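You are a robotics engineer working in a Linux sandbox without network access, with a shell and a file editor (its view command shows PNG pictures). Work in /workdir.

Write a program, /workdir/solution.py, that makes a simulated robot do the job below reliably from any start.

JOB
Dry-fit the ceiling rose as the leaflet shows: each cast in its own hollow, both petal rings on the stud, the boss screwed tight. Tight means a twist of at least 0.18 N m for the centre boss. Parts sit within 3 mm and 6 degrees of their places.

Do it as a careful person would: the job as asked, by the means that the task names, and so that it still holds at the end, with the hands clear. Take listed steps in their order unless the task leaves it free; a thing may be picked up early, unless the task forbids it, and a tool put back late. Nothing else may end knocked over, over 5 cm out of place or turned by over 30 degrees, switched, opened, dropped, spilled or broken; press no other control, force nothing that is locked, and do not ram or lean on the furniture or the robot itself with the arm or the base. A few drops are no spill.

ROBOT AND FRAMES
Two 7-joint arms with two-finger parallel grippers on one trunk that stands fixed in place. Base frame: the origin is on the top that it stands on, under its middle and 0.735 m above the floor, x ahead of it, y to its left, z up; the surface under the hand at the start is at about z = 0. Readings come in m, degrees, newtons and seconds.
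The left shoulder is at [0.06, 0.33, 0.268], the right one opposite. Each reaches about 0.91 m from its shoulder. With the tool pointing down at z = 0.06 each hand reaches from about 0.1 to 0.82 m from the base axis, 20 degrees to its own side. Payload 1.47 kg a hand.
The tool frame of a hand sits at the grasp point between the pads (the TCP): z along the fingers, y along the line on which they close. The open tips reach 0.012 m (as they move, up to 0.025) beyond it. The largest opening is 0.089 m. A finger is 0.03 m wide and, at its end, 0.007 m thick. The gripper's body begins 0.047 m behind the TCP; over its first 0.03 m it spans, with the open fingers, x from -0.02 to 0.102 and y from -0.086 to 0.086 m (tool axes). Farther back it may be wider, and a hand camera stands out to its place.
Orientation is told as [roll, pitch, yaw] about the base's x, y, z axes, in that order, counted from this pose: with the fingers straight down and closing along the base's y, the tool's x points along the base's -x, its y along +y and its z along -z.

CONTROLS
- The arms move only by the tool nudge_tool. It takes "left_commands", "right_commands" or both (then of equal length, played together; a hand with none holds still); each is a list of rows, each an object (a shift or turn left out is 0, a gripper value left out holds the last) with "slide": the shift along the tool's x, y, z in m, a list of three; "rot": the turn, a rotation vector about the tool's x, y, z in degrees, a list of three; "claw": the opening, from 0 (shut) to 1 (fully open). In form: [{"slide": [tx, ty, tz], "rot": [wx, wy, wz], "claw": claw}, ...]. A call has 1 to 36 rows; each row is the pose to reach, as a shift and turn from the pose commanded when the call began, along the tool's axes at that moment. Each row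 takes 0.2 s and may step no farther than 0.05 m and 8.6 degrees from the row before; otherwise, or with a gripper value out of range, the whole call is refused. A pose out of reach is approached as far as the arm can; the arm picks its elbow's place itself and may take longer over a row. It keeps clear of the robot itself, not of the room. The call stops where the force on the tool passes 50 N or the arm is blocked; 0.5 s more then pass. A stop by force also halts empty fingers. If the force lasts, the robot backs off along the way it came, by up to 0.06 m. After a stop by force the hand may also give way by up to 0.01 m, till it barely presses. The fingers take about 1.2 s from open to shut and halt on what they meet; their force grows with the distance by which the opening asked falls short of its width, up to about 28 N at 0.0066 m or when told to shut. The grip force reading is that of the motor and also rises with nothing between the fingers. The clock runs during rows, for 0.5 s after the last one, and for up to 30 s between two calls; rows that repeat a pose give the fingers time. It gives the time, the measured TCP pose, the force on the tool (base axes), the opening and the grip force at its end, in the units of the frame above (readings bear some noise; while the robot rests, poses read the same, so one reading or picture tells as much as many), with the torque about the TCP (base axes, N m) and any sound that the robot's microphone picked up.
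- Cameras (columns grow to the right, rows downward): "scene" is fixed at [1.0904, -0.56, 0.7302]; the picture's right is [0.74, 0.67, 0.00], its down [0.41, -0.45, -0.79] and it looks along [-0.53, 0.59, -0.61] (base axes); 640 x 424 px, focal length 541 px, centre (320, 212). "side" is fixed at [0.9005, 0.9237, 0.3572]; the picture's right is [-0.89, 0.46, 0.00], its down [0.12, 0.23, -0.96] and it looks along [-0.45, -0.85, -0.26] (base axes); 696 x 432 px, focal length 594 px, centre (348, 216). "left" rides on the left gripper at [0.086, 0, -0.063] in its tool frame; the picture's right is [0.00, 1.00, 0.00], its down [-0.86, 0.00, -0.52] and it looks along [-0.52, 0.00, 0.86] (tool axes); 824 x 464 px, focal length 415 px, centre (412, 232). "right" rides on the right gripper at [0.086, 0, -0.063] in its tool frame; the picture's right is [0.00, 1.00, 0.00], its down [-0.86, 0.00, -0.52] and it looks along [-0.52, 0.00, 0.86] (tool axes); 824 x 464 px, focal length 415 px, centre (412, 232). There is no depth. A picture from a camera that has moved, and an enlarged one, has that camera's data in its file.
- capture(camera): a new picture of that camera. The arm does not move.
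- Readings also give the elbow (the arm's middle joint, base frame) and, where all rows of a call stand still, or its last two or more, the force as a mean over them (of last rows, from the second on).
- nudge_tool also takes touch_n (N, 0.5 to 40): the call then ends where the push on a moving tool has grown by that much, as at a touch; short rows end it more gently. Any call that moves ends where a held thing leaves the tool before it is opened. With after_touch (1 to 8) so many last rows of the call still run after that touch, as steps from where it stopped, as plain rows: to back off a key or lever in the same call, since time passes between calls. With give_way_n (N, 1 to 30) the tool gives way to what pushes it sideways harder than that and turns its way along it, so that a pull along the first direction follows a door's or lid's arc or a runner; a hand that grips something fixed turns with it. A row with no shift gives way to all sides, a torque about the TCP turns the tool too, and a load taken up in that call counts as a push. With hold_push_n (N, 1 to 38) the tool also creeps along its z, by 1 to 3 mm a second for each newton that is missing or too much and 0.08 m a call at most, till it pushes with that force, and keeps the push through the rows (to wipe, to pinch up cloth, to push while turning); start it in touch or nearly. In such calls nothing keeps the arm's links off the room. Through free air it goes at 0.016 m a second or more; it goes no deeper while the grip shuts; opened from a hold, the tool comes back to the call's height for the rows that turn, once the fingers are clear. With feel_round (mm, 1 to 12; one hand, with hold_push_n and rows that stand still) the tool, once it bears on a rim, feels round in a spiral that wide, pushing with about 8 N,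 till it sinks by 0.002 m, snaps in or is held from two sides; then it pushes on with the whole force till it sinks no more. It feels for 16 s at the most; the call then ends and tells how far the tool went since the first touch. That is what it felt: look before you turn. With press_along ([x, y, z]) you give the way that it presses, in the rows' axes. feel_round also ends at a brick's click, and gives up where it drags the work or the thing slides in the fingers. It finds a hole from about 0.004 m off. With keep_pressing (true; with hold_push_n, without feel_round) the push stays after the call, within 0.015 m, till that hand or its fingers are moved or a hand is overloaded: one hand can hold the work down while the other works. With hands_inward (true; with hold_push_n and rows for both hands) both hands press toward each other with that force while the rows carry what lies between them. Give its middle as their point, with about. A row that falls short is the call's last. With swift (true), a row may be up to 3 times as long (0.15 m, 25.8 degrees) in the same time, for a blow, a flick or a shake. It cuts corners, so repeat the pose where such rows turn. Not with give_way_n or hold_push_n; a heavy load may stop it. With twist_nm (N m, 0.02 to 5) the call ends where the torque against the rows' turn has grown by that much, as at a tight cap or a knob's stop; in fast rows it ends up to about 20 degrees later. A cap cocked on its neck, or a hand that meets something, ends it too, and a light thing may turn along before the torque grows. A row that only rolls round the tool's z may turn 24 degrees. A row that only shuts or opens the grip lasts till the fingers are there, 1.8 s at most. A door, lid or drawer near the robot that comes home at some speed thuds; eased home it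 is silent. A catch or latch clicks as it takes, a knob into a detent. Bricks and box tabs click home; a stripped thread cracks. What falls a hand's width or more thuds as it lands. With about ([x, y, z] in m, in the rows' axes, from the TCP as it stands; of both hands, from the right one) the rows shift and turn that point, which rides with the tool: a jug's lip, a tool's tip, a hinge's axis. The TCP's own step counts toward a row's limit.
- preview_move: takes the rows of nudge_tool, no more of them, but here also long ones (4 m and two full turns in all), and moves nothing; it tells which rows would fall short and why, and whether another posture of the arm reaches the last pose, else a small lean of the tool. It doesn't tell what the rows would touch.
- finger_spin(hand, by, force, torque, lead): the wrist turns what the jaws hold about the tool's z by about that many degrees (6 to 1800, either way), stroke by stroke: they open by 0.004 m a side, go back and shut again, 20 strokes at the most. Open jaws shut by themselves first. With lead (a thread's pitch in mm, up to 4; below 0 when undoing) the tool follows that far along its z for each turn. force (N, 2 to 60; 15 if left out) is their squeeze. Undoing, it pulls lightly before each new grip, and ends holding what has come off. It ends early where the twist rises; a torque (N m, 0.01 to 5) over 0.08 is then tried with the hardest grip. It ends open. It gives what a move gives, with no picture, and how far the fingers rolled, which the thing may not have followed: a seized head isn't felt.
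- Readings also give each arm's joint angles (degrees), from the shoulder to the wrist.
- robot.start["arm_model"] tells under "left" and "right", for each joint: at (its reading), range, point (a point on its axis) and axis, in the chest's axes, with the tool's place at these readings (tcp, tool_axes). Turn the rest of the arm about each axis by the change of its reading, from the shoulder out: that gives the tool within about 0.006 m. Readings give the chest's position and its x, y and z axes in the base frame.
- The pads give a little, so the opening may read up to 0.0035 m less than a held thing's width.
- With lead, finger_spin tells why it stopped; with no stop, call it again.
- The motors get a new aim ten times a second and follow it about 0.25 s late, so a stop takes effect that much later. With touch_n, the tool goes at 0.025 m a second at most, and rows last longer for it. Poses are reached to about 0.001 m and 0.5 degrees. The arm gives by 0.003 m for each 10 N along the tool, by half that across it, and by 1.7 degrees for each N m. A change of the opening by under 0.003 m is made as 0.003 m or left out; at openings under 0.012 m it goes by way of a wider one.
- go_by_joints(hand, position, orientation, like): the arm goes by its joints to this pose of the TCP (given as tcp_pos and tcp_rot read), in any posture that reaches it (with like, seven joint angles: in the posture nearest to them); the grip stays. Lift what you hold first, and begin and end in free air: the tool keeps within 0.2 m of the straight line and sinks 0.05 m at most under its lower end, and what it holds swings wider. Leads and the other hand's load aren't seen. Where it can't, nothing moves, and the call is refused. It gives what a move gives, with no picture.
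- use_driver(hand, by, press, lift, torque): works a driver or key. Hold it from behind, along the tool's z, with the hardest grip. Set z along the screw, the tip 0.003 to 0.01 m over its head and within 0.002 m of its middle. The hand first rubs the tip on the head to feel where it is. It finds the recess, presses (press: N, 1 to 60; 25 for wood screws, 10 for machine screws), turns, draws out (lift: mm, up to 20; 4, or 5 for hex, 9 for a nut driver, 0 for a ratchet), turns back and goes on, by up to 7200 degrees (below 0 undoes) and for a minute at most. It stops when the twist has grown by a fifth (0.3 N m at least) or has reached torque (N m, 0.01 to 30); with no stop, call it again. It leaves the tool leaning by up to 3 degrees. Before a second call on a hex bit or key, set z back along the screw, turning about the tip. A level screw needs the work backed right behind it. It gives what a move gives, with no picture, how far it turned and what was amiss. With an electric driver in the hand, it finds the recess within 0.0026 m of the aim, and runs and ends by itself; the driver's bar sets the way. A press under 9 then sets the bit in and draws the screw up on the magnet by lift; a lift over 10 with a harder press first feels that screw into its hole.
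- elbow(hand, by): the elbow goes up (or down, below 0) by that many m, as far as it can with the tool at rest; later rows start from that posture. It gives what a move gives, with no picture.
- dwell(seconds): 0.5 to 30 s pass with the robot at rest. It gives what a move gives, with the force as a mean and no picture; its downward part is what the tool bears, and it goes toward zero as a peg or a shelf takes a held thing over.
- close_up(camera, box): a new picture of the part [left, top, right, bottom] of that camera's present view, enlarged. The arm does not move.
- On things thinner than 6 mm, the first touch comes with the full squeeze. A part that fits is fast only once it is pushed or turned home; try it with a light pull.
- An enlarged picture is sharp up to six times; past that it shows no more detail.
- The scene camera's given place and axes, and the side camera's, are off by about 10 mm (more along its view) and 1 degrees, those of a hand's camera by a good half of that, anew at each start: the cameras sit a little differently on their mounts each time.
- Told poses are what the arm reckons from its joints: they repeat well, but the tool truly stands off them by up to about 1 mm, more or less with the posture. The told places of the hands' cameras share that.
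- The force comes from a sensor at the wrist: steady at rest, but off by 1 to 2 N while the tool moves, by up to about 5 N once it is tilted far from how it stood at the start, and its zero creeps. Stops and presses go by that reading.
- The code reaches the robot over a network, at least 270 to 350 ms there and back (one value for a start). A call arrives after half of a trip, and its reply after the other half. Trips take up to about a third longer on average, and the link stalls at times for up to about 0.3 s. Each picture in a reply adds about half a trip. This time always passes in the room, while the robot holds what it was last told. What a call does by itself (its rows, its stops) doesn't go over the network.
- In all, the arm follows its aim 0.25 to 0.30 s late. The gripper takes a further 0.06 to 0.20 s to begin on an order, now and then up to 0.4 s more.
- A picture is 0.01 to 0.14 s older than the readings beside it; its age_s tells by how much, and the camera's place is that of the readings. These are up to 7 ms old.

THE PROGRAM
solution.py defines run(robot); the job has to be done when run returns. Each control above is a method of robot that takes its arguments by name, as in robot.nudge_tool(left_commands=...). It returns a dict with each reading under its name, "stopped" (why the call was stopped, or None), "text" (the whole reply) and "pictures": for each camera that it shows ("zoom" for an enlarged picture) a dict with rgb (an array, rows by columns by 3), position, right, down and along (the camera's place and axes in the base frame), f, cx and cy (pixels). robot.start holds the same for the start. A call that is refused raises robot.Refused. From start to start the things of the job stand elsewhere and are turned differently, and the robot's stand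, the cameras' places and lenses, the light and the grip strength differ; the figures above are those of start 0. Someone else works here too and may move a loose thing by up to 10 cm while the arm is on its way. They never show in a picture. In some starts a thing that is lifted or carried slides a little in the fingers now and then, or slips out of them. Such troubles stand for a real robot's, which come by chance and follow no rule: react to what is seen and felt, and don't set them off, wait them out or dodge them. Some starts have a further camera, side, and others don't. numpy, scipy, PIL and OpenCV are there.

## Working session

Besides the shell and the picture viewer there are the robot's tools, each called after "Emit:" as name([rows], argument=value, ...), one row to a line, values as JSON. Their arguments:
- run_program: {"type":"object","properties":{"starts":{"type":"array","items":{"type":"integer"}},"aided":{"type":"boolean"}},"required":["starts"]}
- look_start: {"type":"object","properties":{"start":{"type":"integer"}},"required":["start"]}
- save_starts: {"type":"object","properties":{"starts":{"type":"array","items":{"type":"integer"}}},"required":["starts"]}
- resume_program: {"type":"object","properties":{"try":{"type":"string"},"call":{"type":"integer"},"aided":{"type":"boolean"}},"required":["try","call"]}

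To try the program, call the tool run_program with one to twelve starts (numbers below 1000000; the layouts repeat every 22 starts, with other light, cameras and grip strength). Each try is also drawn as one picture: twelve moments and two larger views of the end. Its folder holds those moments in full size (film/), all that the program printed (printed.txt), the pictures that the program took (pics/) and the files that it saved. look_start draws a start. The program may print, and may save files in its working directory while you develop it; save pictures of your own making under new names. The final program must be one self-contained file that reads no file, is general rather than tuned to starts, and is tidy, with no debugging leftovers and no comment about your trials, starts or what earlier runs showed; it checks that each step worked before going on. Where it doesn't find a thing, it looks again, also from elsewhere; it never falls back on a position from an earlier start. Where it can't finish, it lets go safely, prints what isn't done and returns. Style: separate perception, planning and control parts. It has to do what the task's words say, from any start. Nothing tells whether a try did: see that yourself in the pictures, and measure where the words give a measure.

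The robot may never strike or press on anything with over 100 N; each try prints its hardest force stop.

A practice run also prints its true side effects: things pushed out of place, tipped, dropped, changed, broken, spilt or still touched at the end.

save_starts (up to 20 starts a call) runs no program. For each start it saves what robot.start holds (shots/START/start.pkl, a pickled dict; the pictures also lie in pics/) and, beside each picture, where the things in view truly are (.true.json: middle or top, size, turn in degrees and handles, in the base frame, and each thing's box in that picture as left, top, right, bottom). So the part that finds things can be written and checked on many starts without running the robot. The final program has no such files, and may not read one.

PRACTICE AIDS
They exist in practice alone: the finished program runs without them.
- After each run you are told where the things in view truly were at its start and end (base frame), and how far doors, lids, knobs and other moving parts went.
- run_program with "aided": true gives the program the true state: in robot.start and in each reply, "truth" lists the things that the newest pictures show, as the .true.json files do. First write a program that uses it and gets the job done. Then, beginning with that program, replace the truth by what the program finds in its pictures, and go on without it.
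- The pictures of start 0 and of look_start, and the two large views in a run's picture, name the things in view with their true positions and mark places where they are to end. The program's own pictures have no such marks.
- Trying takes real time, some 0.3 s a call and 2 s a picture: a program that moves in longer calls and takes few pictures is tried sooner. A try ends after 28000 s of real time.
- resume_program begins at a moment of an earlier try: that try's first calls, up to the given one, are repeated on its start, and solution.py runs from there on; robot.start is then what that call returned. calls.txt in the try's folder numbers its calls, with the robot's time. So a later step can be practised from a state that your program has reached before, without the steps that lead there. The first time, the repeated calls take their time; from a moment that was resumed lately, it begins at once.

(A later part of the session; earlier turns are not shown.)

```bash
cd /workdir; cat src/a_geometry.py src/b_shapes.py
```

```text
"""Dry-fit a ceiling rose in the leaflet's order: broad leaves, slim leaves, flowers and beaded
borders into their hollows, the large and the small petal ring onto the stud, and the boss tight.

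The file has five parts: geometry and the things' shapes, perception, planning, control, the job.
Lengths are in metres and angles in degrees; a pose is a 4 x 4 matrix in the base frame.
"""
import functools
import itertools
from dataclasses import dataclass, field, replace

import cv2
import numpy as np
from scipy.optimize import least_squares
from scipy.sparse.csgraph import dijkstra
from scipy.spatial.transform import Rotation

# ======================================================================================
# Geometry
# ======================================================================================

MM = 0.001
EX, EY, EZ = np.eye(3)
HANDS = ("left", "right")


def unit(v):
    return v / np.maximum(np.linalg.norm(v, axis=-1, keepdims=True), 1e-12)


def turn(axis, degrees):
    """Rotation matrices about one axis, for one angle or an array of them."""
    x, y, z = axis
    cross = np.array([[0, -z, y], [z, 0, -x], [-y, x, 0]])
    angle = np.radians(np.asarray(degrees, float))[..., None, None]
    return np.eye(3) + np.sin(angle) * cross + (1 - np.cos(angle)) * (cross @ cross)


def make_pose(position=(0, 0, 0), rotation=np.eye(3)):
    position, rotation = np.asarray(position, float), np.asarray(rotation, float)
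    pose = np.zeros(np.broadcast_shapes(position.shape[:-1], rotation.shape[:-2]) + (4, 4))
    pose[..., :3, :3], pose[..., :3, 3], pose[..., 3, 3] = rotation, position, 1
    return pose


def flat_pose(x, y, z, yaw):
    return make_pose(np.stack(np.broadcast_arrays(x, y, z), -1), turn(EZ, yaw))


def inverse(pose):
    back = np.swapaxes(pose[..., :3, :3], -1, -2)
    return make_pose(-(back @ pose[..., :3, 3:])[..., 0], back)


def apply(pose, points):
    """Points (n x 3) carried by a pose, or by each of a stack of poses."""
    return points @ np.swapaxes(pose[..., :3, :3], -1, -2) + pose[..., None, :3, 3]


def shifted(pose, shift):
    moved = np.array(pose)
    moved[..., :3, 3] += shift
    return moved


def twisted(pose, twist, pivot):
    """The pose after a small motion: a shift, and a turn (radians) about the pivot."""
    rotation = Rotation.from_rotvec(twist[3:]).as_matrix()
    return make_pose(pivot + twist[:3] - rotation @ pivot, rotation) @ pose


def rotation_vector(rotation):
    return Rotation.from_matrix(rotation).as_rotvec()


def angle_between(a, b):
    return np.degrees(np.arccos(np.clip(np.sum(unit(a) * unit(b), -1), -1, 1)))


def tilt_of(pose):
    return angle_between(pose[..., :3, 2], EZ)


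def yaw_of(pose):
    return np.degrees(np.arctan2(pose[..., 1, 0], pose[..., 0, 0]))


def close_poses(poses, pose, distance, degrees):
    """Whether poses lie within a distance and a turn of a pose."""
    cosine = (np.sum(poses[..., :3, :3] * pose[:3, :3], (-1, -2)) - 1) / 2
    return (np.linalg.norm(poses[..., :3, 3] - pose[:3, 3], axis=-1) < distance) & (cosine > np.cos(np.radians(degrees)))


def swing(start, end):
    """The shortest rotation that takes one direction to another."""
    return turn(unit(np.cross(start, end) + 1e-12 * EX), angle_between(start, end))


def arc(radius, degrees):
    angle = np.radians(degrees)
    return radius * np.stack([np.cos(angle), np.sin(angle)], -1)


def circle(radius, count=36):
    return arc(radius, np.arange(count) * 360 / count)


def at_height(outline, z):
    return np.c_[outline, np.broadcast_to(z, len(outline))]


def box_corners(low, high):
    return np.array(list(itertools.product(*zip(low, high))), float)


def box_distance(points, low, high):
    """Signed distance of points from a box along the axes."""
    outside = np.maximum(np.asarray(low) - points, points - np.asarray(high))
    return np.linalg.norm(np.maximum(outside, 0), axis=-1) + np.minimum(outside.max(-1), 0)



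# ======================================================================================
# The things' shapes (drawn in millimetres)
# ======================================================================================

MAT_TOP = 9.5 * MM
PLATE_TOP = 26.5 * MM
PLATE_RADIUS = 155 * MM
HOLLOW_DEPTH = 5.5 * MM
STUD_HEIGHT = 39 * MM
MAT_SIZE = np.array([0.36, 0.90])
LEAFLET_SIZE = np.array([0.30, 0.41])
LEAFLET_LEAN = 30


def along_segments(starts, ends, spacing):
    """Points spread over segments, the segments' directions there, and their numbers."""
    counts = np.maximum(1, np.round(np.linalg.norm(ends - starts, axis=1) / spacing)).astype(int)
    which = np.repeat(np.arange(len(starts)), counts)
    share = np.concatenate([(np.arange(count) + 0.5) / count for count in counts])
    steps = (ends - starts)[which]
    return starts[which] + share[:, None] * steps, unit(steps), which


@dataclass
class Edges:
    """Edge points of a thing in its own frame. Contrast is positive where the side to the
    left of the tangent is the brighter one, and near 0 where that can't be foretold."""
    points: np.ndarray
    tangents: np.ndarray
    contrast: np.ndarray
    trust: np.ndarray


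class Sheet:
    """A flat thing, told from what is round it by a tint (weights of red, green and blue)."""

    def __init__(self, outlines, tint, spacing):
        corners = [at_height(outline, 0) for outline in outlines]
        ahead = [np.roll(outline, -1, 0) for outline in corners]
        self.points, self.tangents, _ = along_segments(np.vstack(corners), np.vstack(ahead), spacing)
        self.inward = np.cross(EZ, self.tangents)
        self.tint = np.array(tint, np.float32)
        self.middle = np.zeros(3)

    def edges(self, pose, eye):
        ones = np.ones(len(self.points))
        return Edges(self.points, self.tangents, ones, ones)


class Solid:
    """A white part, made of lofts: stacks of (outline, height). Its body is known exactly,
    its relief roughly. It stands on z = 0 and points along x."""

    CELL = 0.4 * MM
    STEPS = np.array([1, 1.8, 2.8, 4, 5.5, 7, 9, 12, 15, 19, 24, 30, 38]) * MM
    tint = None

    def __init__(self, name, body, relief=(), hole=0, grip_lines=(), wall=14, petals=0):
        self.name, self.wall, self.petals = name, wall * MM, petals
        self.grip_lines = [(np.array([x, y, 0]) * MM, way, width * MM) for x, y, way, width in grip_lines]
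        self.is_round = not grip_lines
        self.likenesses = (petals or 12) if self.is_round else 1  # turns in which it sits alike
        self.slides = [np.eye(4)]  # moves that leave it looking much the same
        lofts = [np.array([at_height(*level) for level in loft]) * MM for loft in (body, *relief)]
        self.corners = np.vstack([loft.reshape(-1, 3) for loft in lofts])
        self.low, self.high = self.corners.min(0), self.corners.max(0)
        self.middle = (self.low + self.high) / 2
        self.radius = np.linalg.norm(self.corners - self.middle, axis=1).max()
        self._draw_heights(lofts, hole)
        table = [self._loft_edges(loft, 0.3 if k else 1.0) for k, loft in enumerate(lofts)]
        table[1:] = [rows[rows[:, 2] > rows[0, 2] + 0.5 * MM] for rows in table[1:]]
        if hole:
            bore = np.array([at_height(circle(hole * MM, 16)[::-1], z) for z in (0, self.high[2])])
            table.append(self._loft_edges(bore, 1.0))
        table = np.vstack(table)
        self.points, self.tangents, self.left, self.right = np.split(table[:, :12], 4, axis=1)
        self.trust = table[:, 12]
        self.crease = (angle_between(self.left, self.right) > 60) & (self.trust == 1)
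        self.skin, self.skin_normals = self._spread_over_skin()
        self.petal_rings = [(share * self.high[0], self.high[2] - 1.5 * MM) for share in (0.5, 0.6, 0.7)]
        outside = np.vstack([self.points, self.corners])
        self.shell = outside[np.unique(np.round(outside / (7 * MM)), axis=0, return_index=True)[1]]

    @staticmethod
    def _loft_edges(rings, trust):
        """Rows of point, tangent, the normals of the faces left and right of it, and trust."""
        ahead = np.roll(rings, -1, 1)
        walls = unit(np.cross(ahead[1:] - rings[:-1], rings[1:] - ahead[:-1]))
        cap = np.broadcast_to(EZ, walls[:1].shape)
        starts, ends, left, right = (np.concatenate(pieces).reshape(-1, 3) for pieces in (
            (rings, rings[:-1]), (ahead, rings[1:]),
            (walls, cap, np.roll(walls, 1, 1)), (-cap, walls, walls)))
        points, tangents, which = along_segments(starts, ends, 2 * MM)
        return np.c_[points, tangents, left[which], right[which], np.full(len(points), trust)]

    def _cells(self, xy):
        return (xy - self.low[:2]) / self.CELL + 3

    def _draw_heights(self, lofts, hole):
        self.heights = np.zeros((self._cells(self.high[:2])[::-1] + 4).astype(int), np.float32)
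        slices = [a + (b - a) * share for loft in lofts for a, b in zip(loft, loft[1:])
                  for share in np.linspace(0, 1, 7)]
        slices.sort(key=lambda ring: ring[0, 2])
        for ring in slices + [at_height(circle(hole * MM), 0)] * bool(hole):
            outline = np.round(self._cells(ring[:, :2]) * 16).astype(np.int32)
            cv2.fillPoly(self.heights, [outline], float(ring[0, 2]), shift=4)
        self.core = cv2.erode(self.heights, np.ones((5, 5))) - 0.4 * MM

    def _spread_over_skin(self):
        """Points all over the surface, with normals as long as the areas that they stand for."""
        stride = int(np.sqrt(np.count_nonzero(self.heights) / 70))
        inside = (self.heights > 0).astype(np.float32)
        smooth = cv2.blur(self.heights, (stride, stride)) / (cv2.blur(inside, (stride, stride)) + 1e-6)
        slope_y, slope_x = np.gradient(smooth, self.CELL)
        rows, columns = (stride * k + stride // 2 for k in np.nonzero(inside[stride // 2::stride, stride // 2::stride]))
        xy = (np.c_[columns, rows] - 3) * self.CELL + self.low[:2]
        area = (stride * self.CELL) ** 2
        tops = np.c_[-slope_x[rows, columns], -slope_y[rows, columns], np.ones(len(xy))] * area
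        foot = np.flatnonzero((self.points[:, 2] == 0) & (self.trust == 1))
        length = np.linalg.norm(np.diff(self.points[foot], axis=0), axis=1).clip(0, 4 * MM).mean()
        foot = foot[::2]
        sides = self.left[foot] * length * self.wall
        points = [at_height(xy, self.heights[rows, columns]), at_height(xy, 0),
                  self.points[foot] + 0.25 * self.wall * EZ, self.points[foot] + 0.75 * self.wall * EZ]
        return np.vstack(points), np.vstack([tops, np.tile(-EZ * area, (len(xy), 1)), sides, sides])

    def _meets_itself(self, points, directions):
        probes = points[:, None] + directions[:, None] * self.STEPS[:, None]
        cells = np.round(self._cells(probes[..., :2])).astype(int)
        rows, columns = self.core.shape
        roof = self.core[cells[..., 1].clip(0, rows - 1), cells[..., 0].clip(0, columns - 1)]
        return ((probes[..., 2] > 0.4 * MM) & (probes[..., 2] < roof)).any(1)

    def edges(self, pose, eye):
        """The outline and the creases that show from the eye, lit from above."""
        to_eye = unit(pose[:3, :3].T @ (eye - pose[:3, 3]) - self.points)
        left, right = (np.sum(face * to_eye, 1) > 0 for face in (self.left, self.right))
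        k = np.flatnonzero((left != right) | (left & right & self.crease))
        hidden = self._meets_itself(self.points[k], to_eye[k])
        hidden |= (left != right)[k] & self._meets_itself(self.points[k], -to_eye[k])
        k = k[~hidden]
        light = [faces[k] * np.clip(1.4 * normals[k] @ pose[2, :3], 0, 1)
                 for faces, normals in ((left, self.left), (right, self.right))]
        return Edges(self.points[k], self.tangents[k], light[0] - light[1], self.trust[k])

    def lowest(self, rotation):
        """How far the part reaches below its origin in these attitudes."""
        return (rotation[..., 2, :] @ self.corners.T).min(-1)


def leaf_outline(xs, half_widths):
    side = np.c_[xs, half_widths]
    return np.vstack([side * [1, -1], side[::-1]])


def band_outline(inner, outer, half_angle):
    angles = np.linspace(-half_angle, half_angle, 17)
    return np.vstack([arc(outer, angles), arc(inner, angles[::-1])])


def turned_shape(profile, count=36, centre=(0, 0)):
    return [(circle(radius, count) + centre, z) for radius, z in profile]


def leaf(name, outline, pillow, grip_x):
    length, width = np.ptp(outline, axis=0)
    relief = [(outline * scale, z) for *scale, z in pillow]
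    return Solid(name, [(outline, 0), (outline, 14)], [relief],
                 grip_lines=[(grip_x, 0, 90, width), (0, 0, 0, length)])


def petal_ring(name, radius, hub, petals):
    relief = turned_shape([(radius - 1.5, 8), (radius - 4, 10.5), (0.68 * radius, 12), (hub, 12)])
    return Solid(name, turned_shape([(radius, 0), (radius, 8)], 48),
                 [relief, turned_shape([(hub, 11), (hub, 13)], 24)], hole=3.6, wall=8, petals=petals)


def beaded_border():
    outline = band_outline(126, 144, 32) - (135, 0)
    bead = [(5.8, 14), (5.1, 17), (3.3, 19), (1, 20)]
    beads = [turned_shape(bead, 10, centre - (135, 0)) for centre in arc(135, (np.arange(12) - 5.5) * 64 / 12)]
    lines = [(*(arc(134.55, angle) - (135, 0)), angle, 18.9) for angle in (0, -8, 8, -16, 16, -25, 25)]
    border = Solid("beaded border", [(outline, 0), (outline, 14)], beads, grip_lines=lines)
    border.slides = [flat_pose(*(arc(135 * MM, angle) - (135 * MM, 0)), 0, angle) for angle in (0, -3, 3, -6, 6)]
    border.trust *= np.where(border.trust < 1, 0.4, np.where(np.abs(border.tangents[:, 0]) > 0.8, 4, 1))
    return border


BROAD_LEAF = leaf("broad leaf", leaf_outline([-37, -29.8, -10.4, 5.8, 22.4, 37], [7.5, 11.4, 19.3, 21, 15.1, 2.2]),
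                  [(1, 1, 14), (0.92, 0.78, 17), (0.55, 0.4, 20)], 2)
SLIM_LEAF = leaf("slim leaf", leaf_outline([-26, -20.5, -7.4, 4.2, 16, 26], [3.8, 5.9, 9.66, 10.5, 7.5, 1.1]),
                 [(1, 1, 14), (0.86, 0.8, 17.5), (0.45, 0.5, 20.3)], 1)
FLOWER = Solid("flower", turned_shape([(15, 0), (15, 14)]),
               [turned_shape([(14, 14), (12.5, 16.3), (9, 18), (2, 19)], 24)], petals=6)
BORDER = beaded_border()
LARGE_RING = petal_ring("large petal ring", 29, 12.2, 12)
SMALL_RING = petal_ring("small petal ring", 20, 8.4, 8)
BOSS = Solid("boss", turned_shape([(12.8, 0), (13.7, 6), (13.7, 15), (12.3, 20), (10.3, 24), (7, 28.5),
                                   (3.5, 31), (0.5, 32)], 24), wall=17)

QUARTERS = np.arange(4) * 90
SEATS = {  # in the plate's frame, in the order of the leaflet's steps
    BROAD_LEAF: flat_pose(*arc(76 * MM, QUARTERS).T, -HOLLOW_DEPTH, QUARTERS),
    SLIM_LEAF: flat_pose(*arc(73 * MM, QUARTERS + 45).T, -HOLLOW_DEPTH, QUARTERS + 45),
    FLOWER: flat_pose(*arc(131 * MM, QUARTERS + 45).T, -HOLLOW_DEPTH, QUARTERS + 45),
    BORDER: flat_pose(*arc(135 * MM, QUARTERS).T, -HOLLOW_DEPTH, QUARTERS),
    LARGE_RING: flat_pose(0, 0, 0, 0)[None],
    SMALL_RING: flat_pose(0, 0, 13 * MM, 0)[None],
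    BOSS: flat_pose(0, 0, 26 * MM, 0)[None],
}


def plate_sheet():
    hollows = [
        (leaf_outline([38.2, 48.8, 65, 82, 99, 113.6], [7.9, 13.5, 20, 21.8, 15.7, 2.6]), 0),
        (leaf_outline([46.2, 56.8, 65.7, 77.2, 89.3, 99.5], [4.5, 8, 10.5, 11.3, 8.2, 1.5]), 45),
        (circle(15.8, 24) + (131, 0), 45),
        (band_outline(125.2, 144.8, 32.32), 0)]
    outlines = [outline[::-1] @ turn(EZ, angle + quarter)[:2, :2].T * MM
                for outline, angle in hollows for quarter in QUARTERS]
    return Sheet([circle(PLATE_RADIUS, 120), *outlines], (-0.3, 0, 1), 6 * MM)


def rectangle(size):
    return np.array([[-1, -1], [1, -1], [1, 1], [-1, 1]]) * size / 2


PLATE = plate_sheet()
MAT = Sheet([rectangle(MAT_SIZE)[::-1]], (1, 0, -0.7), 12 * MM)
LEAFLET = Sheet([rectangle(LEAFLET_SIZE)], (-0.3, 0, 1), 8 * MM)
```

```bash
cd /workdir; cat src/c_vision.py src/d_bench.py
```

```text
# ======================================================================================
# Perception: pictures, and fitting a shape to them
# ======================================================================================

FULL_OPENING = 0.0887
CAMERA_IN_TOOL = make_pose((0.086, 0, -0.063), turn(EY, -31.17) @ turn(EZ, 90))


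def fingertip(opening):
    """How far the fingertips reach beyond the TCP; they swing on links as they close."""
    open_angle = np.radians(40.15)
    angle = np.arcsin(np.sin(open_angle) - (FULL_OPENING - opening) / 0.11)
    return 0.0124 + 0.055 * (np.cos(angle) - np.cos(open_angle))


def finger_boxes(opening):
    """The fingers and their links as boxes (low and high corner) in the tool frame."""
    tip, half = fingertip(opening), opening / 2
    one = np.array([[(-0.015, half, tip - 0.010), (0.015, half + 0.007, tip)],
                    [(-0.015, half, tip - 0.042), (0.015, half + 0.013, tip - 0.010)],
                    [(-0.020, half, -0.070), (0.020, half + 0.034, tip - 0.040)]])
    other = one * (1, -1, 1)
    other[:, :, 1] = other[:, ::-1, 1]
    return np.vstack([one, other])


class View:
    """One picture, with the camera's pose and, for a hand's camera, the fingers in the way."""

    def __init__(self, picture, mount_error=np.eye(4), tool=None, opening=FULL_OPENING):
        axes = Rotation.from_matrix(np.c_[picture["right"], picture["down"], picture["along"]])
        self.told = make_pose(picture["position"], axes.as_matrix())
        self.pose = self.told @ mount_error
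        self.f, self.centre = picture["f"], np.array([picture["cx"], picture["cy"]]) - 0.5
        self.levels = [cv2.GaussianBlur(np.asarray(picture["rgb"], np.float32), (0, 0), 0.7)]
        self.size = np.array(self.levels[0].shape[1::-1])
        self.tool, self.opening = tool, opening

    @property
    def eye(self):
        return self.pose[:3, 3]

    def project(self, points):
        """Pixels and depths of points."""
        local = (points - self.eye) @ self.pose[:3, :3]
        depth = np.maximum(local[..., 2], 1e-3)
        return local[..., :2] / depth[..., None] * self.f + self.centre, depth

    def rays(self, pixels):
        flat = (np.asarray(pixels, float) - self.centre) / self.f
        return flat @ self.pose[:3, :2].T + self.pose[:3, 2]

    def on_level(self, pixels, z):
        rays = self.rays(pixels)
        return self.eye + rays * ((z - self.eye[2]) / np.minimum(rays[..., 2], -1e-3))[..., None]

    def colours(self, pixels, level=0):
        """Colours at an (n x m x 2) array of pixels, from a picture halved so many times."""
        while len(self.levels) <= level:
            self.levels.append(cv2.pyrDown(self.levels[-1]))
        where = (pixels / 2 ** level).clip(-9, 9999).astype(np.float32)
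        return cv2.remap(self.levels[level], where, None, cv2.INTER_LINEAR, borderMode=cv2.BORDER_REPLICATE)

    def frames(self, pixels, margin=2):
        return np.all((pixels > margin) & (pixels < self.size - 1 - margin), -1)

    def shows(self, points):
        """Which points lie in the picture and not behind the hand's own fingers."""
        seen = self.frames(self.project(points)[0])
        if self.tool is not None:
            seen &= ~behind_fingers(apply(inverse(self.tool), self.eye[None])[0],
                                    apply(inverse(self.tool), points), self.opening)
        return seen

    def cover(self, parts):
        """A mask of the pixels that these parts take up, with a rim to spare."""
        mask = np.zeros(self.size[::-1], np.uint8)
        for part in parts:
            pixels, depth = self.project(apply(part.pose, part.shape.skin))
            for pixel, radius in zip(pixels[depth > 0.03], 4.5 * MM * self.f / depth[depth > 0.03]):
                cv2.circle(mask, np.round(pixel).astype(int), int(radius), 1, -1)
        return mask


def behind_fingers(eye, points, opening):
    """Whether the sight lines from an eye to points (tool frame) pass through a finger."""
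    boxes = finger_boxes(opening + 2 * MM) + np.array([[-1, 0, -1], [1, 0, 1]]) * 2 * MM
    crossing = (boxes - eye) / (points - eye + 1e-9)[..., None, None, :]
    enters, leaves = crossing.min(-2).max(-1), crossing.max(-2).min(-1)
    return np.any((enters < leaves) & (enters < 1), -1)


def tinted(colours, tint):
    """One channel: by the tint's weights, or without one the whiteness."""
    return colours.min(-1) if tint is None else colours @ tint


@dataclass
class Sightings:
    """Where a picture shows a shape's edges, across their expected places."""
    points: np.ndarray
    across: np.ndarray
    offset: np.ndarray
    pixel: np.ndarray
    strength: np.ndarray
    weight: np.ndarray
    sure: np.ndarray


def sight_edges(view, shape, pose, reach, mask=None):
    """Look for each edge point of the shape within a reach of where the pose puts it."""
    edges = shape.edges(pose, view.eye)
    points = apply(pose, edges.points)
    pixels, depth = view.project(points)
    k = np.flatnonzero(view.shows(points))
    if mask is not None:
        k = k[mask[tuple(np.round(pixels[k]).astype(int).T[::-1])] == 0]
    if len(k) < 5:
        return None
    points, pixels, depth, contrast = points[k], pixels[k], depth[k], edges.contrast[k]
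    run = view.project(points + 1e-4 * edges.tangents[k] @ pose[:3, :3].T)[0] - pixels
    length = np.linalg.norm(run, axis=1) * depth / view.f / 1e-4
    left = unit(run[:, ::-1] * (1, -1))

    span = np.maximum(reach * view.f / depth, 1.5)
    level = int(np.clip(np.ceil(np.log2(np.median(span) / 6)), 0, 4))
    stride = 2 ** level / 2
    count = int(np.ceil(np.median(span) / stride)) + 3
    steps = np.arange(-count, count + 1) * stride
    colours = view.colours(pixels[:, None] + steps[:, None] * left[:, None], level)
    values = tinted(colours, shape.tint)
    sure = np.abs(contrast) > 0.3
    rise = np.where(sure[:, None], (values[:, 4:] - values[:, :-4]) * np.sign(contrast)[:, None],
                    np.linalg.norm(colours[:, 4:] - colours[:, :-4], axis=-1))
    rise /= np.maximum(values[:, 4:], values[:, :-4]).clip(0) + 15
    steps = steps[2:-2]
    peaks = (rise[:, 1:-1] >= rise[:, :-2]) & (rise[:, 1:-1] > rise[:, 2:])
    merit = peaks * rise[:, 1:-1].clip(0) * np.exp(-0.5 * (steps[1:-1] / span[:, None]) ** 2)
    best, rows = merit.argmax(1) + 1, np.arange(len(k))
    before, peak, after = (rise[rows, best + shift] for shift in (-1, 0, 1))
    offset = steps[best] + stride * (0.5 * (before - after) / np.minimum(before - 2 * peak + after, -1e-6)).clip(-1, 1)
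    strength = np.where(merit.max(1) > 0, (peak / 0.22).clip(0, 1), 0)

    flat = (pixels - view.centre) / view.f
    across = np.c_[left, -np.sum(left * flat, 1)] @ view.pose[:3, :3].T
    weight = edges.trust[k] * length * np.where(sure, 1, 0.3)
    return Sightings(points, across, offset * depth / view.f, depth / view.f, strength, weight, sure)


@dataclass
class Fit:
    pose: np.ndarray
    score: float = 0.0
    count: float = 0.0
    information: np.ndarray = None


def twist_between(start, end, pivot):
    """The shift of the pivot and the turn (radians) that lead from one pose to the other."""
    motion = end @ inverse(start)
    return np.r_[apply(motion, pivot[None])[0] - pivot, rotation_vector(motion[:3, :3])]


def fit_shape(shape, pose, views, reach, slack, axes=np.eye(3), in_front=()):
    """Move a shape till its edges lie on the pictures' edges. They are sought within the reach
    at first, then ever closer. Slack tells by how many millimetres and degrees the given pose
    may be off along and about the axes. The score is the share of the edges that were found."""
    start = pose
    sigma = np.r_[np.array(slack[:3]) * MM, np.radians(slack[3:])]
    stiffness = np.kron(np.eye(2), axes.T) / sigma[:, None]
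    prior = stiffness.T @ stiffness
    masks = [view.cover(in_front) if in_front else None for view in views]
    finest = (0.7 if len(views) == 1 else 1.2) * MM
    reaches = [*np.geomspace(reach, finest, 2 + int(2 * np.log2(reach / finest))), finest]
    for reach in reaches:
        found = [sight_edges(view, shape, pose, reach, mask) for view, mask in zip(views, masks)]
        found = [vars(sightings).values() for sightings in found if sightings is not None]
        if not found:
            return Fit(pose)
        seen = Sightings(*map(np.concatenate, zip(*found)))
        pivot = apply(pose, shape.middle[None])[0]
        slope = np.c_[seen.across, np.cross(seen.points - pivot, seen.across)]
        noise = np.hypot(0.5 * seen.pixel, 0.35 * reach)
        drift = twist_between(start, pose, pivot)
        miss = seen.offset
        for width in (3, 1.5, 1, 1):
            weight = seen.weight * seen.strength ** 2 / (noise ** 2 + (miss / width) ** 2) / 2
            weight /= 1 + (miss / noise / width / 2) ** 2
            information = slope.T @ (slope * weight[:, None])
            twist = np.linalg.solve(information + prior, slope.T @ (weight * seen.offset) - prior @ drift)
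            miss = seen.offset - slope @ twist
        pose = twisted(pose, twist, pivot)
    met = seen.strength * np.exp(-0.5 * (miss / np.hypot(0.7 * seen.pixel, 0.5 * finest)) ** 2)
    share = seen.weight * np.where(seen.sure, 1, 0.3)
    return Fit(pose, share @ met / (share.sum() + 1), seen.weight @ met, information)


# ======================================================================================
# Perception: the plate, the mat and the leaflet
# ======================================================================================

LEAFLET_ON_FOOT = make_pose(3 * MM * EZ, turn(EY, 90 - LEAFLET_LEAN)) @ make_pose((-LEAFLET_SIZE[0] / 2, 0, 0))
PLATE_RIM = Sheet([circle(PLATE_RADIUS, 60)], PLATE.tint, 1)


@dataclass(eq=False)
class Part:
    shape: Solid
    pose: np.ndarray
    score: float = 1.0
    seat: int = None
    sighting: View = None

    @property
    def middle(self):
        return apply(self.pose, self.shape.middle[None])[0]


@dataclass
class Bench:
    """What is known of the table: where the fixtures are, to within a doubt, and the parts."""
    plate: np.ndarray
    mat: np.ndarray
    leaflet: np.ndarray
    doubt: float
    parts: list = field(default_factory=list)

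    def ground(self, points, spread=0.0):
        """The height of the table, mat or plate under points, the last two grown by a spread."""
        return np.where(self.over_plate(points, spread), PLATE_TOP, np.where(self.over_mat(points, spread), MAT_TOP, 0))

    def over_mat(self, points, spread=0.0):
        return np.all(np.abs((points - self.mat[:3, 3]) @ self.mat[:3, :2]) < MAT_SIZE / 2 + spread, -1)

    def over_plate(self, points, spread=0.0):
        return np.linalg.norm(points[..., :2] - self.plate[:2, 3], axis=-1) < PLATE_RADIUS + spread

    def seat_pose(self, shape, seat):
        return self.plate @ SEATS[shape][seat]

    def free_seats(self, shape):
        taken = [part.seat for part in self.parts if part.shape is shape]
        return [seat for seat in range(len(SEATS[shape])) if seat not in taken]

    def loose(self, shape):
        return [part for part in self.parts if part.shape is shape and part.seat is None]

    def others(self, part):
        return [other for other in self.parts if other is not part]


def levelled(pose, z):
    return flat_pose(pose[0, 3], pose[1, 3], z, yaw_of(pose))


def pose_grid(centre, shifts, yaws):
    """Poses shifted level from a centre pose and turned about the vertical through it."""
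    x, y, yaw = (values.ravel() for values in np.meshgrid(shifts, shifts, yaws))
    return make_pose(centre[:3, 3] + np.c_[x, y, 0 * x], turn(EZ, yaw) @ centre[:3, :3])


def best_sheet_pose(sheet, views, poses, gap):
    """Of many poses, the one that puts the sheet's tint inside its outline and none outside."""
    some = slice(None, None, max(1, len(sheet.points) // 150))
    merit = np.zeros(len(poses))
    for view, batch in itertools.product(views, np.array_split(np.arange(len(poses)), 1 + len(poses) // 4000)):
        level = int(np.clip(np.log2(gap * view.f / np.linalg.norm(poses[0, :3, 3] - view.eye)) - 1, 0, 3))
        sides = [view.project(apply(poses[batch], sheet.points[some] + side * sheet.inward[some]))[0]
                 for side in (gap, -gap)]
        inner, outer = (tinted(view.colours(pixels, level), sheet.tint).clip(0) for pixels in sides)
        step = ((inner - outer) / (np.maximum(inner, outer) + 30)).clip(-0.3, 0.5)
        merit[batch] += np.mean(step * view.frames(sides[0]) * view.frames(sides[1]), 1)
    return poses[merit.argmax()]


def search_sheet(sheet, views, poses, gap):
    pose = best_sheet_pose(sheet, views, poses, gap)
    for size in (gap, gap / 2):
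        near = pose_grid(pose, np.linspace(-1.5, 1.5, 7) * size, np.linspace(-1, 1, 9) * size / (2 * MM))
        pose = best_sheet_pose(sheet, views, near, size / 2)
    return pose


def find_plate(view, guess, span, in_front=()):
    """Search the plate within a span of a guess. Of its four like turns, take the guess's."""
    pose = best_sheet_pose(PLATE_RIM, [view], pose_grid(guess, np.arange(-span, span, 0.012), [0]), 12 * MM)
    pose = search_sheet(PLATE, [view], pose_grid(pose, np.linspace(-18, 18, 10) * MM, np.arange(-44, 45, 4)), 5 * MM)
    fit = fit_shape(PLATE, pose, [view], 4 * MM, (20, 20, 20, 2, 2, 5), in_front=in_front)
    return fit if fit.score > 0.45 and fit.count > 100 else None


def find_mat(views, plate):
    poses = pose_grid(levelled(plate, MAT_TOP), np.linspace(-0.048, 0.048, 9), np.arange(0, 180, 3))
    mat = fit_shape(MAT, search_sheet(MAT, views, poses, 10 * MM), views, 6 * MM, (20, 20, 0.3, 0.05, 0.05, 3)).pose
    return flat_pose(*mat[:2, 3], MAT_TOP, yaw_of(mat) + 180 * (mat[:3, 0] @ mat[:3, 3] < 0))


def find_leaflet(views, mat):
    """The leaflet stands behind the mat. Its pose is that of the middle of its lower edge."""
    behind = mat @ make_pose((-MAT_SIZE[0] / 2 - 0.06, 0, -MAT_TOP)) @ LEAFLET_ON_FOOT
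    poses = pose_grid(behind, np.linspace(-0.16, 0.16, 29), np.arange(-15, 16, 3))
    fit = fit_shape(LEAFLET, search_sheet(LEAFLET, views, poses, 10 * MM), views, 8 * MM, (20, 20, 1, 0.5, 0.5, 3))
    return levelled(fit.pose @ inverse(LEAFLET_ON_FOOT), 0)


def first_impression(view):
    """The bench roughly, from a camera whose own place is only roughly known."""
    fit = find_plate(view, flat_pose(0.5, 0, PLATE_TOP, 0), 0.45)
    if fit is None:
        return None
    plate = levelled(fit.pose, PLATE_TOP)
    view.pose = plate @ inverse(fit.pose) @ view.pose
    mat = find_mat([view], plate)
    return Bench(plate, mat, find_leaflet([view], mat), doubt=0.035)


def calibrate_camera(sights):
    """How a hand's camera truly sits on its mount, and where the plate is, from pairs of
    a view with its told pose and the plate as fitted in it."""
    first = levelled(sights[0][1].pose, PLATE_TOP)
    arm_error = np.diag(np.r_[[0.4 * MM] * 3, np.radians([0.06] * 3)] ** 2)
    scales = [np.linalg.cholesky(np.linalg.inv(np.linalg.inv(fit.information) + arm_error)).T for _, fit in sights]
    sigma = np.r_[4 * MM, 4 * MM, 7 * MM, np.radians([0.6] * 3), 0.1, 0.1, 0.5 * MM, np.radians([0.1, 0.1, 10])]

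    def unpack(x):
        return twisted(np.eye(4), x[:6], np.zeros(3)), twisted(first, x[6:], first[:3, 3])

    def misses(scaled):
        mount_error, plate = unpack(scaled * sigma)
        rows = [scale @ twist_between(fit.pose, view.told @ inverse(view.told @ mount_error) @ plate, fit.pose[:3, 3])
                for (view, fit), scale in zip(sights, scales)]
        return np.concatenate([*rows, scaled])

    mount_error, plate = unpack(least_squares(misses, np.zeros(12), loss="soft_l1", f_scale=3).x * sigma)
    return mount_error, levelled(plate, PLATE_TOP)
```

```bash
cd /workdir; cat src/e_parts.py src/f_kinematics.py
```

```text
# ======================================================================================
# Perception: the loose and the seated parts
# ======================================================================================

@dataclass
class Spot:
    """A white patch in a picture, and about where its middle lies."""
    view: View
    outline: np.ndarray
    pixel: np.ndarray
    place: np.ndarray
    sharpness: float

    def __post_init__(self):
        self.area = cv2.contourArea(self.outline)
        self.corner = self.outline.min(0) - 12
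        self.mask = np.zeros((self.outline.max(0) + 12 - self.corner)[::-1], np.float32)
        cv2.fillPoly(self.mask, [self.outline - self.corner], 1)

    def holds(self, pixels):
        where = (pixels - self.corner).reshape(-1, pixels.shape[-2], 2).astype(np.float32)
        return cv2.remap(self.mask, where, None, cv2.INTER_LINEAR).reshape(pixels.shape[:-1])

    def looks_like_plaster(self):
        around = cv2.dilate(self.mask, np.ones((21, 21))) - cv2.dilate(self.mask, np.ones((7, 7)))
        inside, outside = (self.view.colours(np.argwhere(mask)[None, ::1 + int(mask.sum()) // 500, ::-1] + self.corner)[0]
                           for mask in (self.mask, around))
        red, _, blue = np.median(inside, 0)
        return 0.55 * red < blue < 1.3 * red and np.median(inside.min(1)) > 1.15 * np.median(outside.min(1))


def behind_leaflet(bench, eye, point):
    return leaflet_distance(bench, np.linspace(point, eye, 80)).min() < 3 * MM


def white_spots(view, bench):
    """Whole patches of a part's size that are whiter than what is round them, at any brightness."""
    white = np.log(tinted(view.levels[0], None) + 12)
    slope = np.hypot(*np.gradient(cv2.GaussianBlur(white, (0, 0), 1)))
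    spots = []
    for level in np.arange(3.7, 5.5, 0.12):
        for outline in cv2.findContours((white > level).astype(np.uint8), cv2.RETR_LIST, cv2.CHAIN_APPROX_NONE)[0]:
            if len(outline) < 40 or cv2.contourArea(outline, oriented=True) > -100:
                continue
            moments, outline = cv2.moments(outline), outline[:, 0]
            pixel = np.array([moments["m10"], moments["m01"]]) / moments["m00"]
            place = view.on_level(pixel, bench.ground(view.on_level(pixel, PLATE_TOP)) + 12 * MM)
            area = moments["m00"] * (view.project(place)[1] / view.f) ** 2
            sharpness = np.percentile(slope[outline[:, 1], outline[:, 0]], 25)
            if 250e-6 < area < 5500e-6 and sharpness > 0.02 and view.frames(outline).all():
                spots.append(Spot(view, outline, pixel, place, sharpness))
    kept = []
    for spot in sorted(spots, key=lambda spot: -spot.sharpness * np.sqrt(spot.area)):
        if (not any(other.holds(spot.outline[::5]).max() + spot.holds(other.outline[::5]).max() for other in kept)
                and bench.over_mat(spot.place, 0.25) and spot.looks_like_plaster()
                and not behind_leaflet(bench, view.eye, spot.place)):
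            kept.append(spot)
    return [spot for spot in kept if view.shows(view.on_level(spot.outline[::3], spot.place[2])).all()]


def shown_skin(shape, rotations, to_eye):
    """The areas of a part's skin that face the eye, and how brightly they are lit from above."""
    normals = shape.skin_normals @ np.swapaxes(rotations, -1, -2)
    return (normals @ to_eye).clip(0), (0.15 + 1.4 * unit(normals)[..., 2]).clip(0, 1)


def overlap(spot, shape, poses):
    """How well a part in these poses accounts for a spot: its lit side in it, and nothing left over."""
    areas, light = shown_skin(shape, poses[..., :3, :3], -spot.view.rays(spot.pixel))
    pixels, depth = spot.view.project(apply(poses, shape.skin))
    inside = spot.holds(pixels) * areas
    filled = np.sum(inside * (spot.view.f / depth) ** 2, -1) / spot.area
    return np.sum(inside * light, -1) / np.sum(areas * light, -1) * np.minimum(filled, 1)


def resting_poses(spot, shape, bench):
    """Groups of poses in which a part would make this spot: seated, standing, tipped or fallen over."""
    def under_spot(rotations, ground):
        weights = np.prod(shown_skin(shape, rotations, -spot.view.rays(spot.pixel)), 0)
        bright = np.sum(shape.skin @ np.swapaxes(rotations, 1, 2) * weights[..., None], 1) / weights.sum(1)[:, None]
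        heights = ground - shape.lowest(rotations) + bright[:, 2]
        return make_pose(spot.view.on_level(np.tile(spot.pixel, (len(heights), 1)), heights) - bright, rotations)

    yaws = turn(EZ, np.arange(0, 360, 10))
    standing, ground = yaws[:1] if shape.is_round else yaws, bench.ground(spot.place)
    yield under_spot(standing, ground)
    for rolls in [[90], [160]] if shape.is_round else [[90, -90], [130, -130], [179]]:
        yield under_spot(np.vstack([yaws @ turn(EX, roll) for roll in rolls]), ground)
    local = apply(inverse(bench.mat), spot.place[None])[0, :2]
    for axis in np.flatnonzero(np.abs(np.abs(local) - MAT_SIZE / 2) < 0.7 * shape.radius):
        edge = np.cross(EZ, bench.mat[:3, axis] * np.sign(local[axis]))
        yield under_spot(np.vstack([turn(edge, tilt) @ standing for tilt in (10, 22, 34)]), 0)
    if bench.over_plate(spot.place, shape.radius):
        yield bench.plate @ SEATS[shape]
        yield under_spot(turn(EX, 2) @ standing, ground - HOLLOW_DEPTH / 2)


def attitude_gap(shape, poses, pose):
    """By how many degrees poses are turned from a pose; round parts may spin freely."""
    axes = [2] if shape.is_round else [0, 2]
    return np.max([angle_between(poses[..., :3, axis], pose[:3, axis]) for axis in axes], 0)


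def odds_of(pose):
    """Parts mostly stand level."""
    return np.interp(tilt_of(pose), [0, 0.5, 45, 60, 180], [1, 0.94, 0.94, 0.9, 0.85])


def plain_bottom(part, view):
    """1 unless the picture shows relief where the part's flat bottom would have to be."""
    if angle_between(part.pose[:3, 2], part.middle - view.eye) > 60:
        return 1
    bottom = part.shape.skin[part.shape.skin[:, 2] == 0]
    pairs = apply(part.pose, bottom[:, None] + at_height(circle(1.2 * MM, 4), 0))
    white = np.log(tinted(view.colours(view.project(pairs)[0]), None) + 12)
    return np.interp(np.median(np.ptp(white, axis=1)), [0.04, 0.1], [1, 0.6])


def turn_to_petals(part, view):
    """A round part's pose with its x axis along a petal."""
    shape, angles = part.shape, np.arange(0, 360, 2.5)
    rings = apply(part.pose, np.array([at_height(arc(radius, angles), z) for radius, z in shape.petal_rings]))
    white = np.log(tinted(view.colours(view.project(rings)[0]), None) + 12)
    wave = np.sum((white - white.mean()) * view.shows(rings) * np.exp(1j * shape.petals * np.radians(angles)))
    return part.pose @ make_pose(rotation=turn(EZ, np.degrees(np.angle(wave)) / shape.petals))


def witnesses(bench, views, place, count=3):
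    """The views that show a place best: from near, from above and from different sides."""
    ring = place + at_height(circle(0.02, 6), 0)
    views = [view for view in views if view.shows(ring).mean() > 0.6 and not behind_leaflet(bench, view.eye, place)]
    to_eye = np.reshape([view.eye - place for view in views], (-1, 3))
    merit = unit(to_eye)[:, 2] ** 2 * [view.f for view in views] / np.linalg.norm(to_eye, axis=1)
    chosen = []
    while len(chosen) < min(count, len(views)):
        chosen.append(merit.argmax())
        merit *= (0.1 + angle_between(to_eye, to_eye[chosen[-1]]) / 25).clip(0, 1)
        merit[chosen] = 0
    return [views[k] for k in chosen]


def refit(part, views, others=()):
    """The part as these views show it, near its pose so far. One that stands level stays so,
    and one that seemed to lean a little may turn out to be level."""
    shape, tilt = part.shape, tilt_of(part.pose)
    near = [other for other in others if other.pose[2, 3] > part.pose[2, 3] - 12 * MM
            and np.linalg.norm(other.middle - part.middle) < other.shape.radius + 0.05]
    levels = np.array([0, MAT_TOP, PLATE_TOP, PLATE_TOP + SEATS[shape][0, 2, 3]])
    level = levels[np.abs(levels - part.pose[2, 3]).argmin()]
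    found = []
    for slide in shape.slides:
        if tilt < 12:
            fit = fit_shape(shape, levelled(part.pose @ slide, level), views, 4 * MM, (5, 5, 0.1, 0.1, 0.1, 10), in_front=near)
            found.append(Part(shape, levelled(fit.pose, level), fit.score))
        if tilt > 0.5:
            fit = fit_shape(shape, part.pose @ slide, views, 4 * MM, (5, 5, 1.5, 8, 8, 10), in_front=near)
            found.append(Part(shape, fit.pose, fit.score))
    best = max(found, key=lambda option: option.score * odds_of(option.pose) ** 2)
    best.score *= plain_bottom(best, views[0])
    best.sighting = views[0]
    if shape.petals and tilt_of(best.pose) < 45:
        best.pose = turn_to_petals(best, views[0])
    return best


def identify(spot, bench, views):
    """The part that a spot most likely is, or None."""
    guesses = []
    for shape in SEATS:
        for poses in resting_poses(spot, shape, bench):
            merit = overlap(spot, shape, poses) * odds_of(poses)
            for _ in range(4):
                guesses.append(Part(shape, poses[merit.argmax()], merit.max()))
                merit[attitude_gap(shape, poses, guesses[-1].pose) < 40] = 0
    guesses.sort(key=lambda guess: -guess.score)
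    views = [spot.view] + [view for view in witnesses(bench, views, spot.place) if view is not spot.view][:2]
    found = [refit(guess, views) for guess in guesses[:10] if guess.score > max(0.4, 0.8 * guesses[0].score)]
    for part in found:
        part.score *= odds_of(part.pose) * np.sqrt(overlap(spot, part.shape, part.pose))
    return max(found, key=lambda part: part.score, default=None)


def share_explained(spot, part):
    """The share of a spot that a part covers."""
    areas, _ = shown_skin(part.shape, part.pose[:3, :3], -spot.view.rays(spot.pixel))
    pixels, depth = spot.view.project(apply(part.pose, part.shape.skin))
    return np.sum(spot.holds(pixels) * areas * (spot.view.f / depth) ** 2) / spot.area


def seat_of(part, plate, tolerance):
    """The seat that a part is in, or None."""
    seats = plate @ SEATS[part.shape]
    misses = np.linalg.norm(seats[:, :3, 3] - part.pose[:3, 3], axis=1)
    k = int(misses.argmin())
    return k if misses[k] < tolerance and attitude_gap(part.shape, seats[k], part.pose) < 4 else None


def notice_parts(bench, views):
    """Add to the bench the parts that the views show and that it lacks, or has elsewhere."""
    spots = [spot for view in views for spot in white_spots(view, bench)]
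    spots.sort(key=lambda spot: np.linalg.norm(spot.view.eye - spot.place) / unit(spot.view.eye - spot.place)[2] ** 2)
    for spot in spots:
        shares = {part: share_explained(spot, part) for part in bench.parts
                  if np.linalg.norm(part.middle - spot.place) < part.shape.radius + 0.1}
        rivals = [part for part, share in shares.items() if share > 0.15]
        explained = sum(shares.values()) > 0.7
        doubtful = any(part.score < 0.65 and part.sighting in views for part in rivals)
        if any(part.seat is not None for part in rivals) or (explained and not doubtful):
            continue
        best = identify(spot, bench, views)
        if best and best.score > max([0.4] + [part.score if explained else 0.6 for part in rivals]):
            bench.parts = [part for part in bench.parts if part not in rivals] + [best]
            seat = seat_of(best, bench.plate, 3 * MM)
            best.seat = seat if seat in bench.free_seats(best.shape) else None


def sight_plate(bench, view, in_front):
    """The plate as a close view shows it, so that the camera's small errors drop out."""
    fit = fit_shape(PLATE, bench.plate, [view], 3 * MM, (3, 3, 1.5, 0.3, 0.3, 1), in_front=in_front)
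    return fit.pose if fit.score > 0.4 and fit.count > 25 else None


def sight_held(held, view, steady):
    """A part's pose in the fingers. It may have slid along the pads and turned on them,
    unless its height is known to be steady."""
    give = (3, 0.5, 0.15, 0.7, 0.7, 3) if steady else (4, 0.5, 4, 1, 8, 3)
    fit = fit_shape(held.shape, view.tool @ held.pose, [view], 4 * MM, give, view.tool[:3, :3])
    return Part(held.shape, inverse(view.tool) @ fit.pose, fit.score)


# ======================================================================================
# Planning: the arms' geometry
# ======================================================================================

SIDE = {"left": -1, "right": 1}
LINK_OFFSETS = np.array([[0, 0, 0], [0, 0, 0], [0, 0, 0.293], [0.0525, 0, 0], [-0.0775, 0, 0.3426],
                         [0, 0, 0], [-0.076, 0, 0.0969], [0, 0, 0.1498]])
JOINT_LOW = np.array([-170, -36, -170, 31, -170, -90, -168])  # leaning far back, the elbow might meet a wall
JOINT_HIGH = np.array([170, 112, 170, 176, 170, 172, 168])
TOOL_DOWN = np.diag([-1.0, 1, -1])

# Rods (link, one end, the other end, radius) that cover the right arm; the left mirrors it.
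ARM_RODS = [
    (0, (0, -0.004, 0), (0, 0.03, 0), 0.058),
    (1, (0.018, 0.08, -0.015), (0.012, 0.08, 0.118), 0.045),
    (1, (-0.018, 0.08, -0.015), (-0.012, 0.08, 0.118), 0.045),
    (1, (0, 0.035, 0.11), (0, 0, 0.11), 0.052),
    (1, (0, 0, 0.15), (0, 0, 0.19), 0.050),
    (2, (0, 0.01, -0.07), (0.015, 0.025, -0.02), 0.048),
    (2, (0.0525, 0.022, 0), (0.0525, -0.02, 0), 0.050),
    (3, (0, -0.066, 0), (-0.0775, -0.066, 0.09), 0.048),
    (3, (-0.0775, 0, 0.09), (-0.0775, 0, 0.20), 0.048),
    (4, (0, -0.03, -0.11), (0, -0.06, -0.07), 0.042),
    (4, (0, -0.06, -0.04), (0, -0.06, 0), 0.046),
    (5, (0, 0, 0), (-0.076, 0, 0), 0.050),
    (5, (-0.076, 0, 0.04), (-0.076, 0, 0.10), 0.048),
]


def rod_points(start, end, spacing=0.04):
    return np.linspace(start, end, 2 + int(np.linalg.norm(np.subtract(end, start)) / spacing))


ARM_BALLS = np.array([(*centre, radius, link) for link, start, end, radius in ARM_RODS
                      for centre in rod_points(start, end)])


def shoulder(hand):
    return np.array([0.06, -0.33 * SIDE[hand], 0.268])


def arm_frames(hand, joints):
    """The tool's pose, and the origin, axes and joint axis of each link, for stacks of joints."""
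    origin = np.broadcast_to(shoulder(hand), joints.shape[:-1] + (3,))
    rotation = np.broadcast_to(np.eye(3), joints.shape[:-1] + (3, 3))
    origins, rotations, axes = [], [], []
    for k in range(7):
        axis = EY if k % 2 else EZ * SIDE[hand]
        origin = origin + rotation @ LINK_OFFSETS[k]
        rotation = rotation @ turn(axis, joints[..., k])
        origins.append(origin)
        rotations.append(rotation)
        axes.append(rotation @ axis)
    tool = make_pose(origin + rotation @ LINK_OFFSETS[7], rotation @ np.diag([-1.0, -1, 1]))
    return tool, np.stack(origins, -2), np.stack(rotations, -3), np.stack(axes, -2)


def tool_pose(hand, joints):
    return arm_frames(hand, joints)[0]


def arm_balls(hand, joints):
    """Centres of the balls that cover the arm."""
    _, origins, rotations, _ = arm_frames(hand, joints)
    link, centres = ARM_BALLS[:, 4].astype(int), ARM_BALLS[:, :3] * (1, SIDE[hand], 1)
    return origins[..., link, :] + (rotations[..., link, :, :] @ centres[..., None])[..., 0]


def solve_joints(hand, poses, swivel=0, near=None):
    """Joints for a stack of tool poses, elbow up, and which of them are within the limits.
    The third joint is held at the swivel, or where the joints to start from have it."""
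    side = SIDE[hand]
    to_wrist = poses[:, :3, 3] - 0.2467 * poses[:, :3, 2] - shoulder(hand)
    if near is None:
        heading = np.degrees(np.arctan2(to_wrist[:, 1], to_wrist[:, 0]))
        facing = np.degrees(np.arctan2(poses[:, 1, 0] + poses[:, 0, 1], poses[:, 0, 0] - poses[:, 1, 1]))
        joints = np.tile([0.0, 20, swivel, 90, 0, 70, 0], (len(poses), 1))
        joints[:, 0], joints[:, 6] = side * heading - swivel, side * (heading - facing)
    else:
        joints = np.array(np.broadcast_to(near, (len(poses), 7)))
    busy = np.flatnonzero(np.linalg.norm(to_wrist, axis=1) < 0.73)
    solved = np.zeros(len(poses), bool)
    for _ in range(40):
        if not len(busy):
            break
        tool, origins, _, axes = arm_frames(hand, joints[busy])
        error = np.c_[poses[busy, :3, 3] - tool[:, :3, 3],
                      0.3 * rotation_vector(poses[busy, :3, :3] @ np.swapaxes(tool[:, :3, :3], 1, 2))]
        slope = np.concatenate([np.cross(axes, tool[:, None, :3, 3] - origins), 0.3 * axes], -1)
        slope[:, 2] = 0
        step = (slope @ np.linalg.solve(np.swapaxes(slope, 1, 2) @ slope + 1e-4 * np.eye(6), error[..., None]))[..., 0]
        joints[busy] += np.degrees(step) * np.minimum(1, 0.5 / (np.abs(step).max(1, keepdims=True) + 1e-9))
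        joints[busy, 3] = joints[busy, 3].clip(27, 180)
        solved[busy] = np.abs(error).max(1) < 1e-4
        busy = busy[~solved[busy]]
    if near is None:
        joints[:, ::2] = (joints[:, ::2] + 180) % 360 - 180
    return joints, solved & np.all((joints > JOINT_LOW) & (joints < JOINT_HIGH), 1)
```

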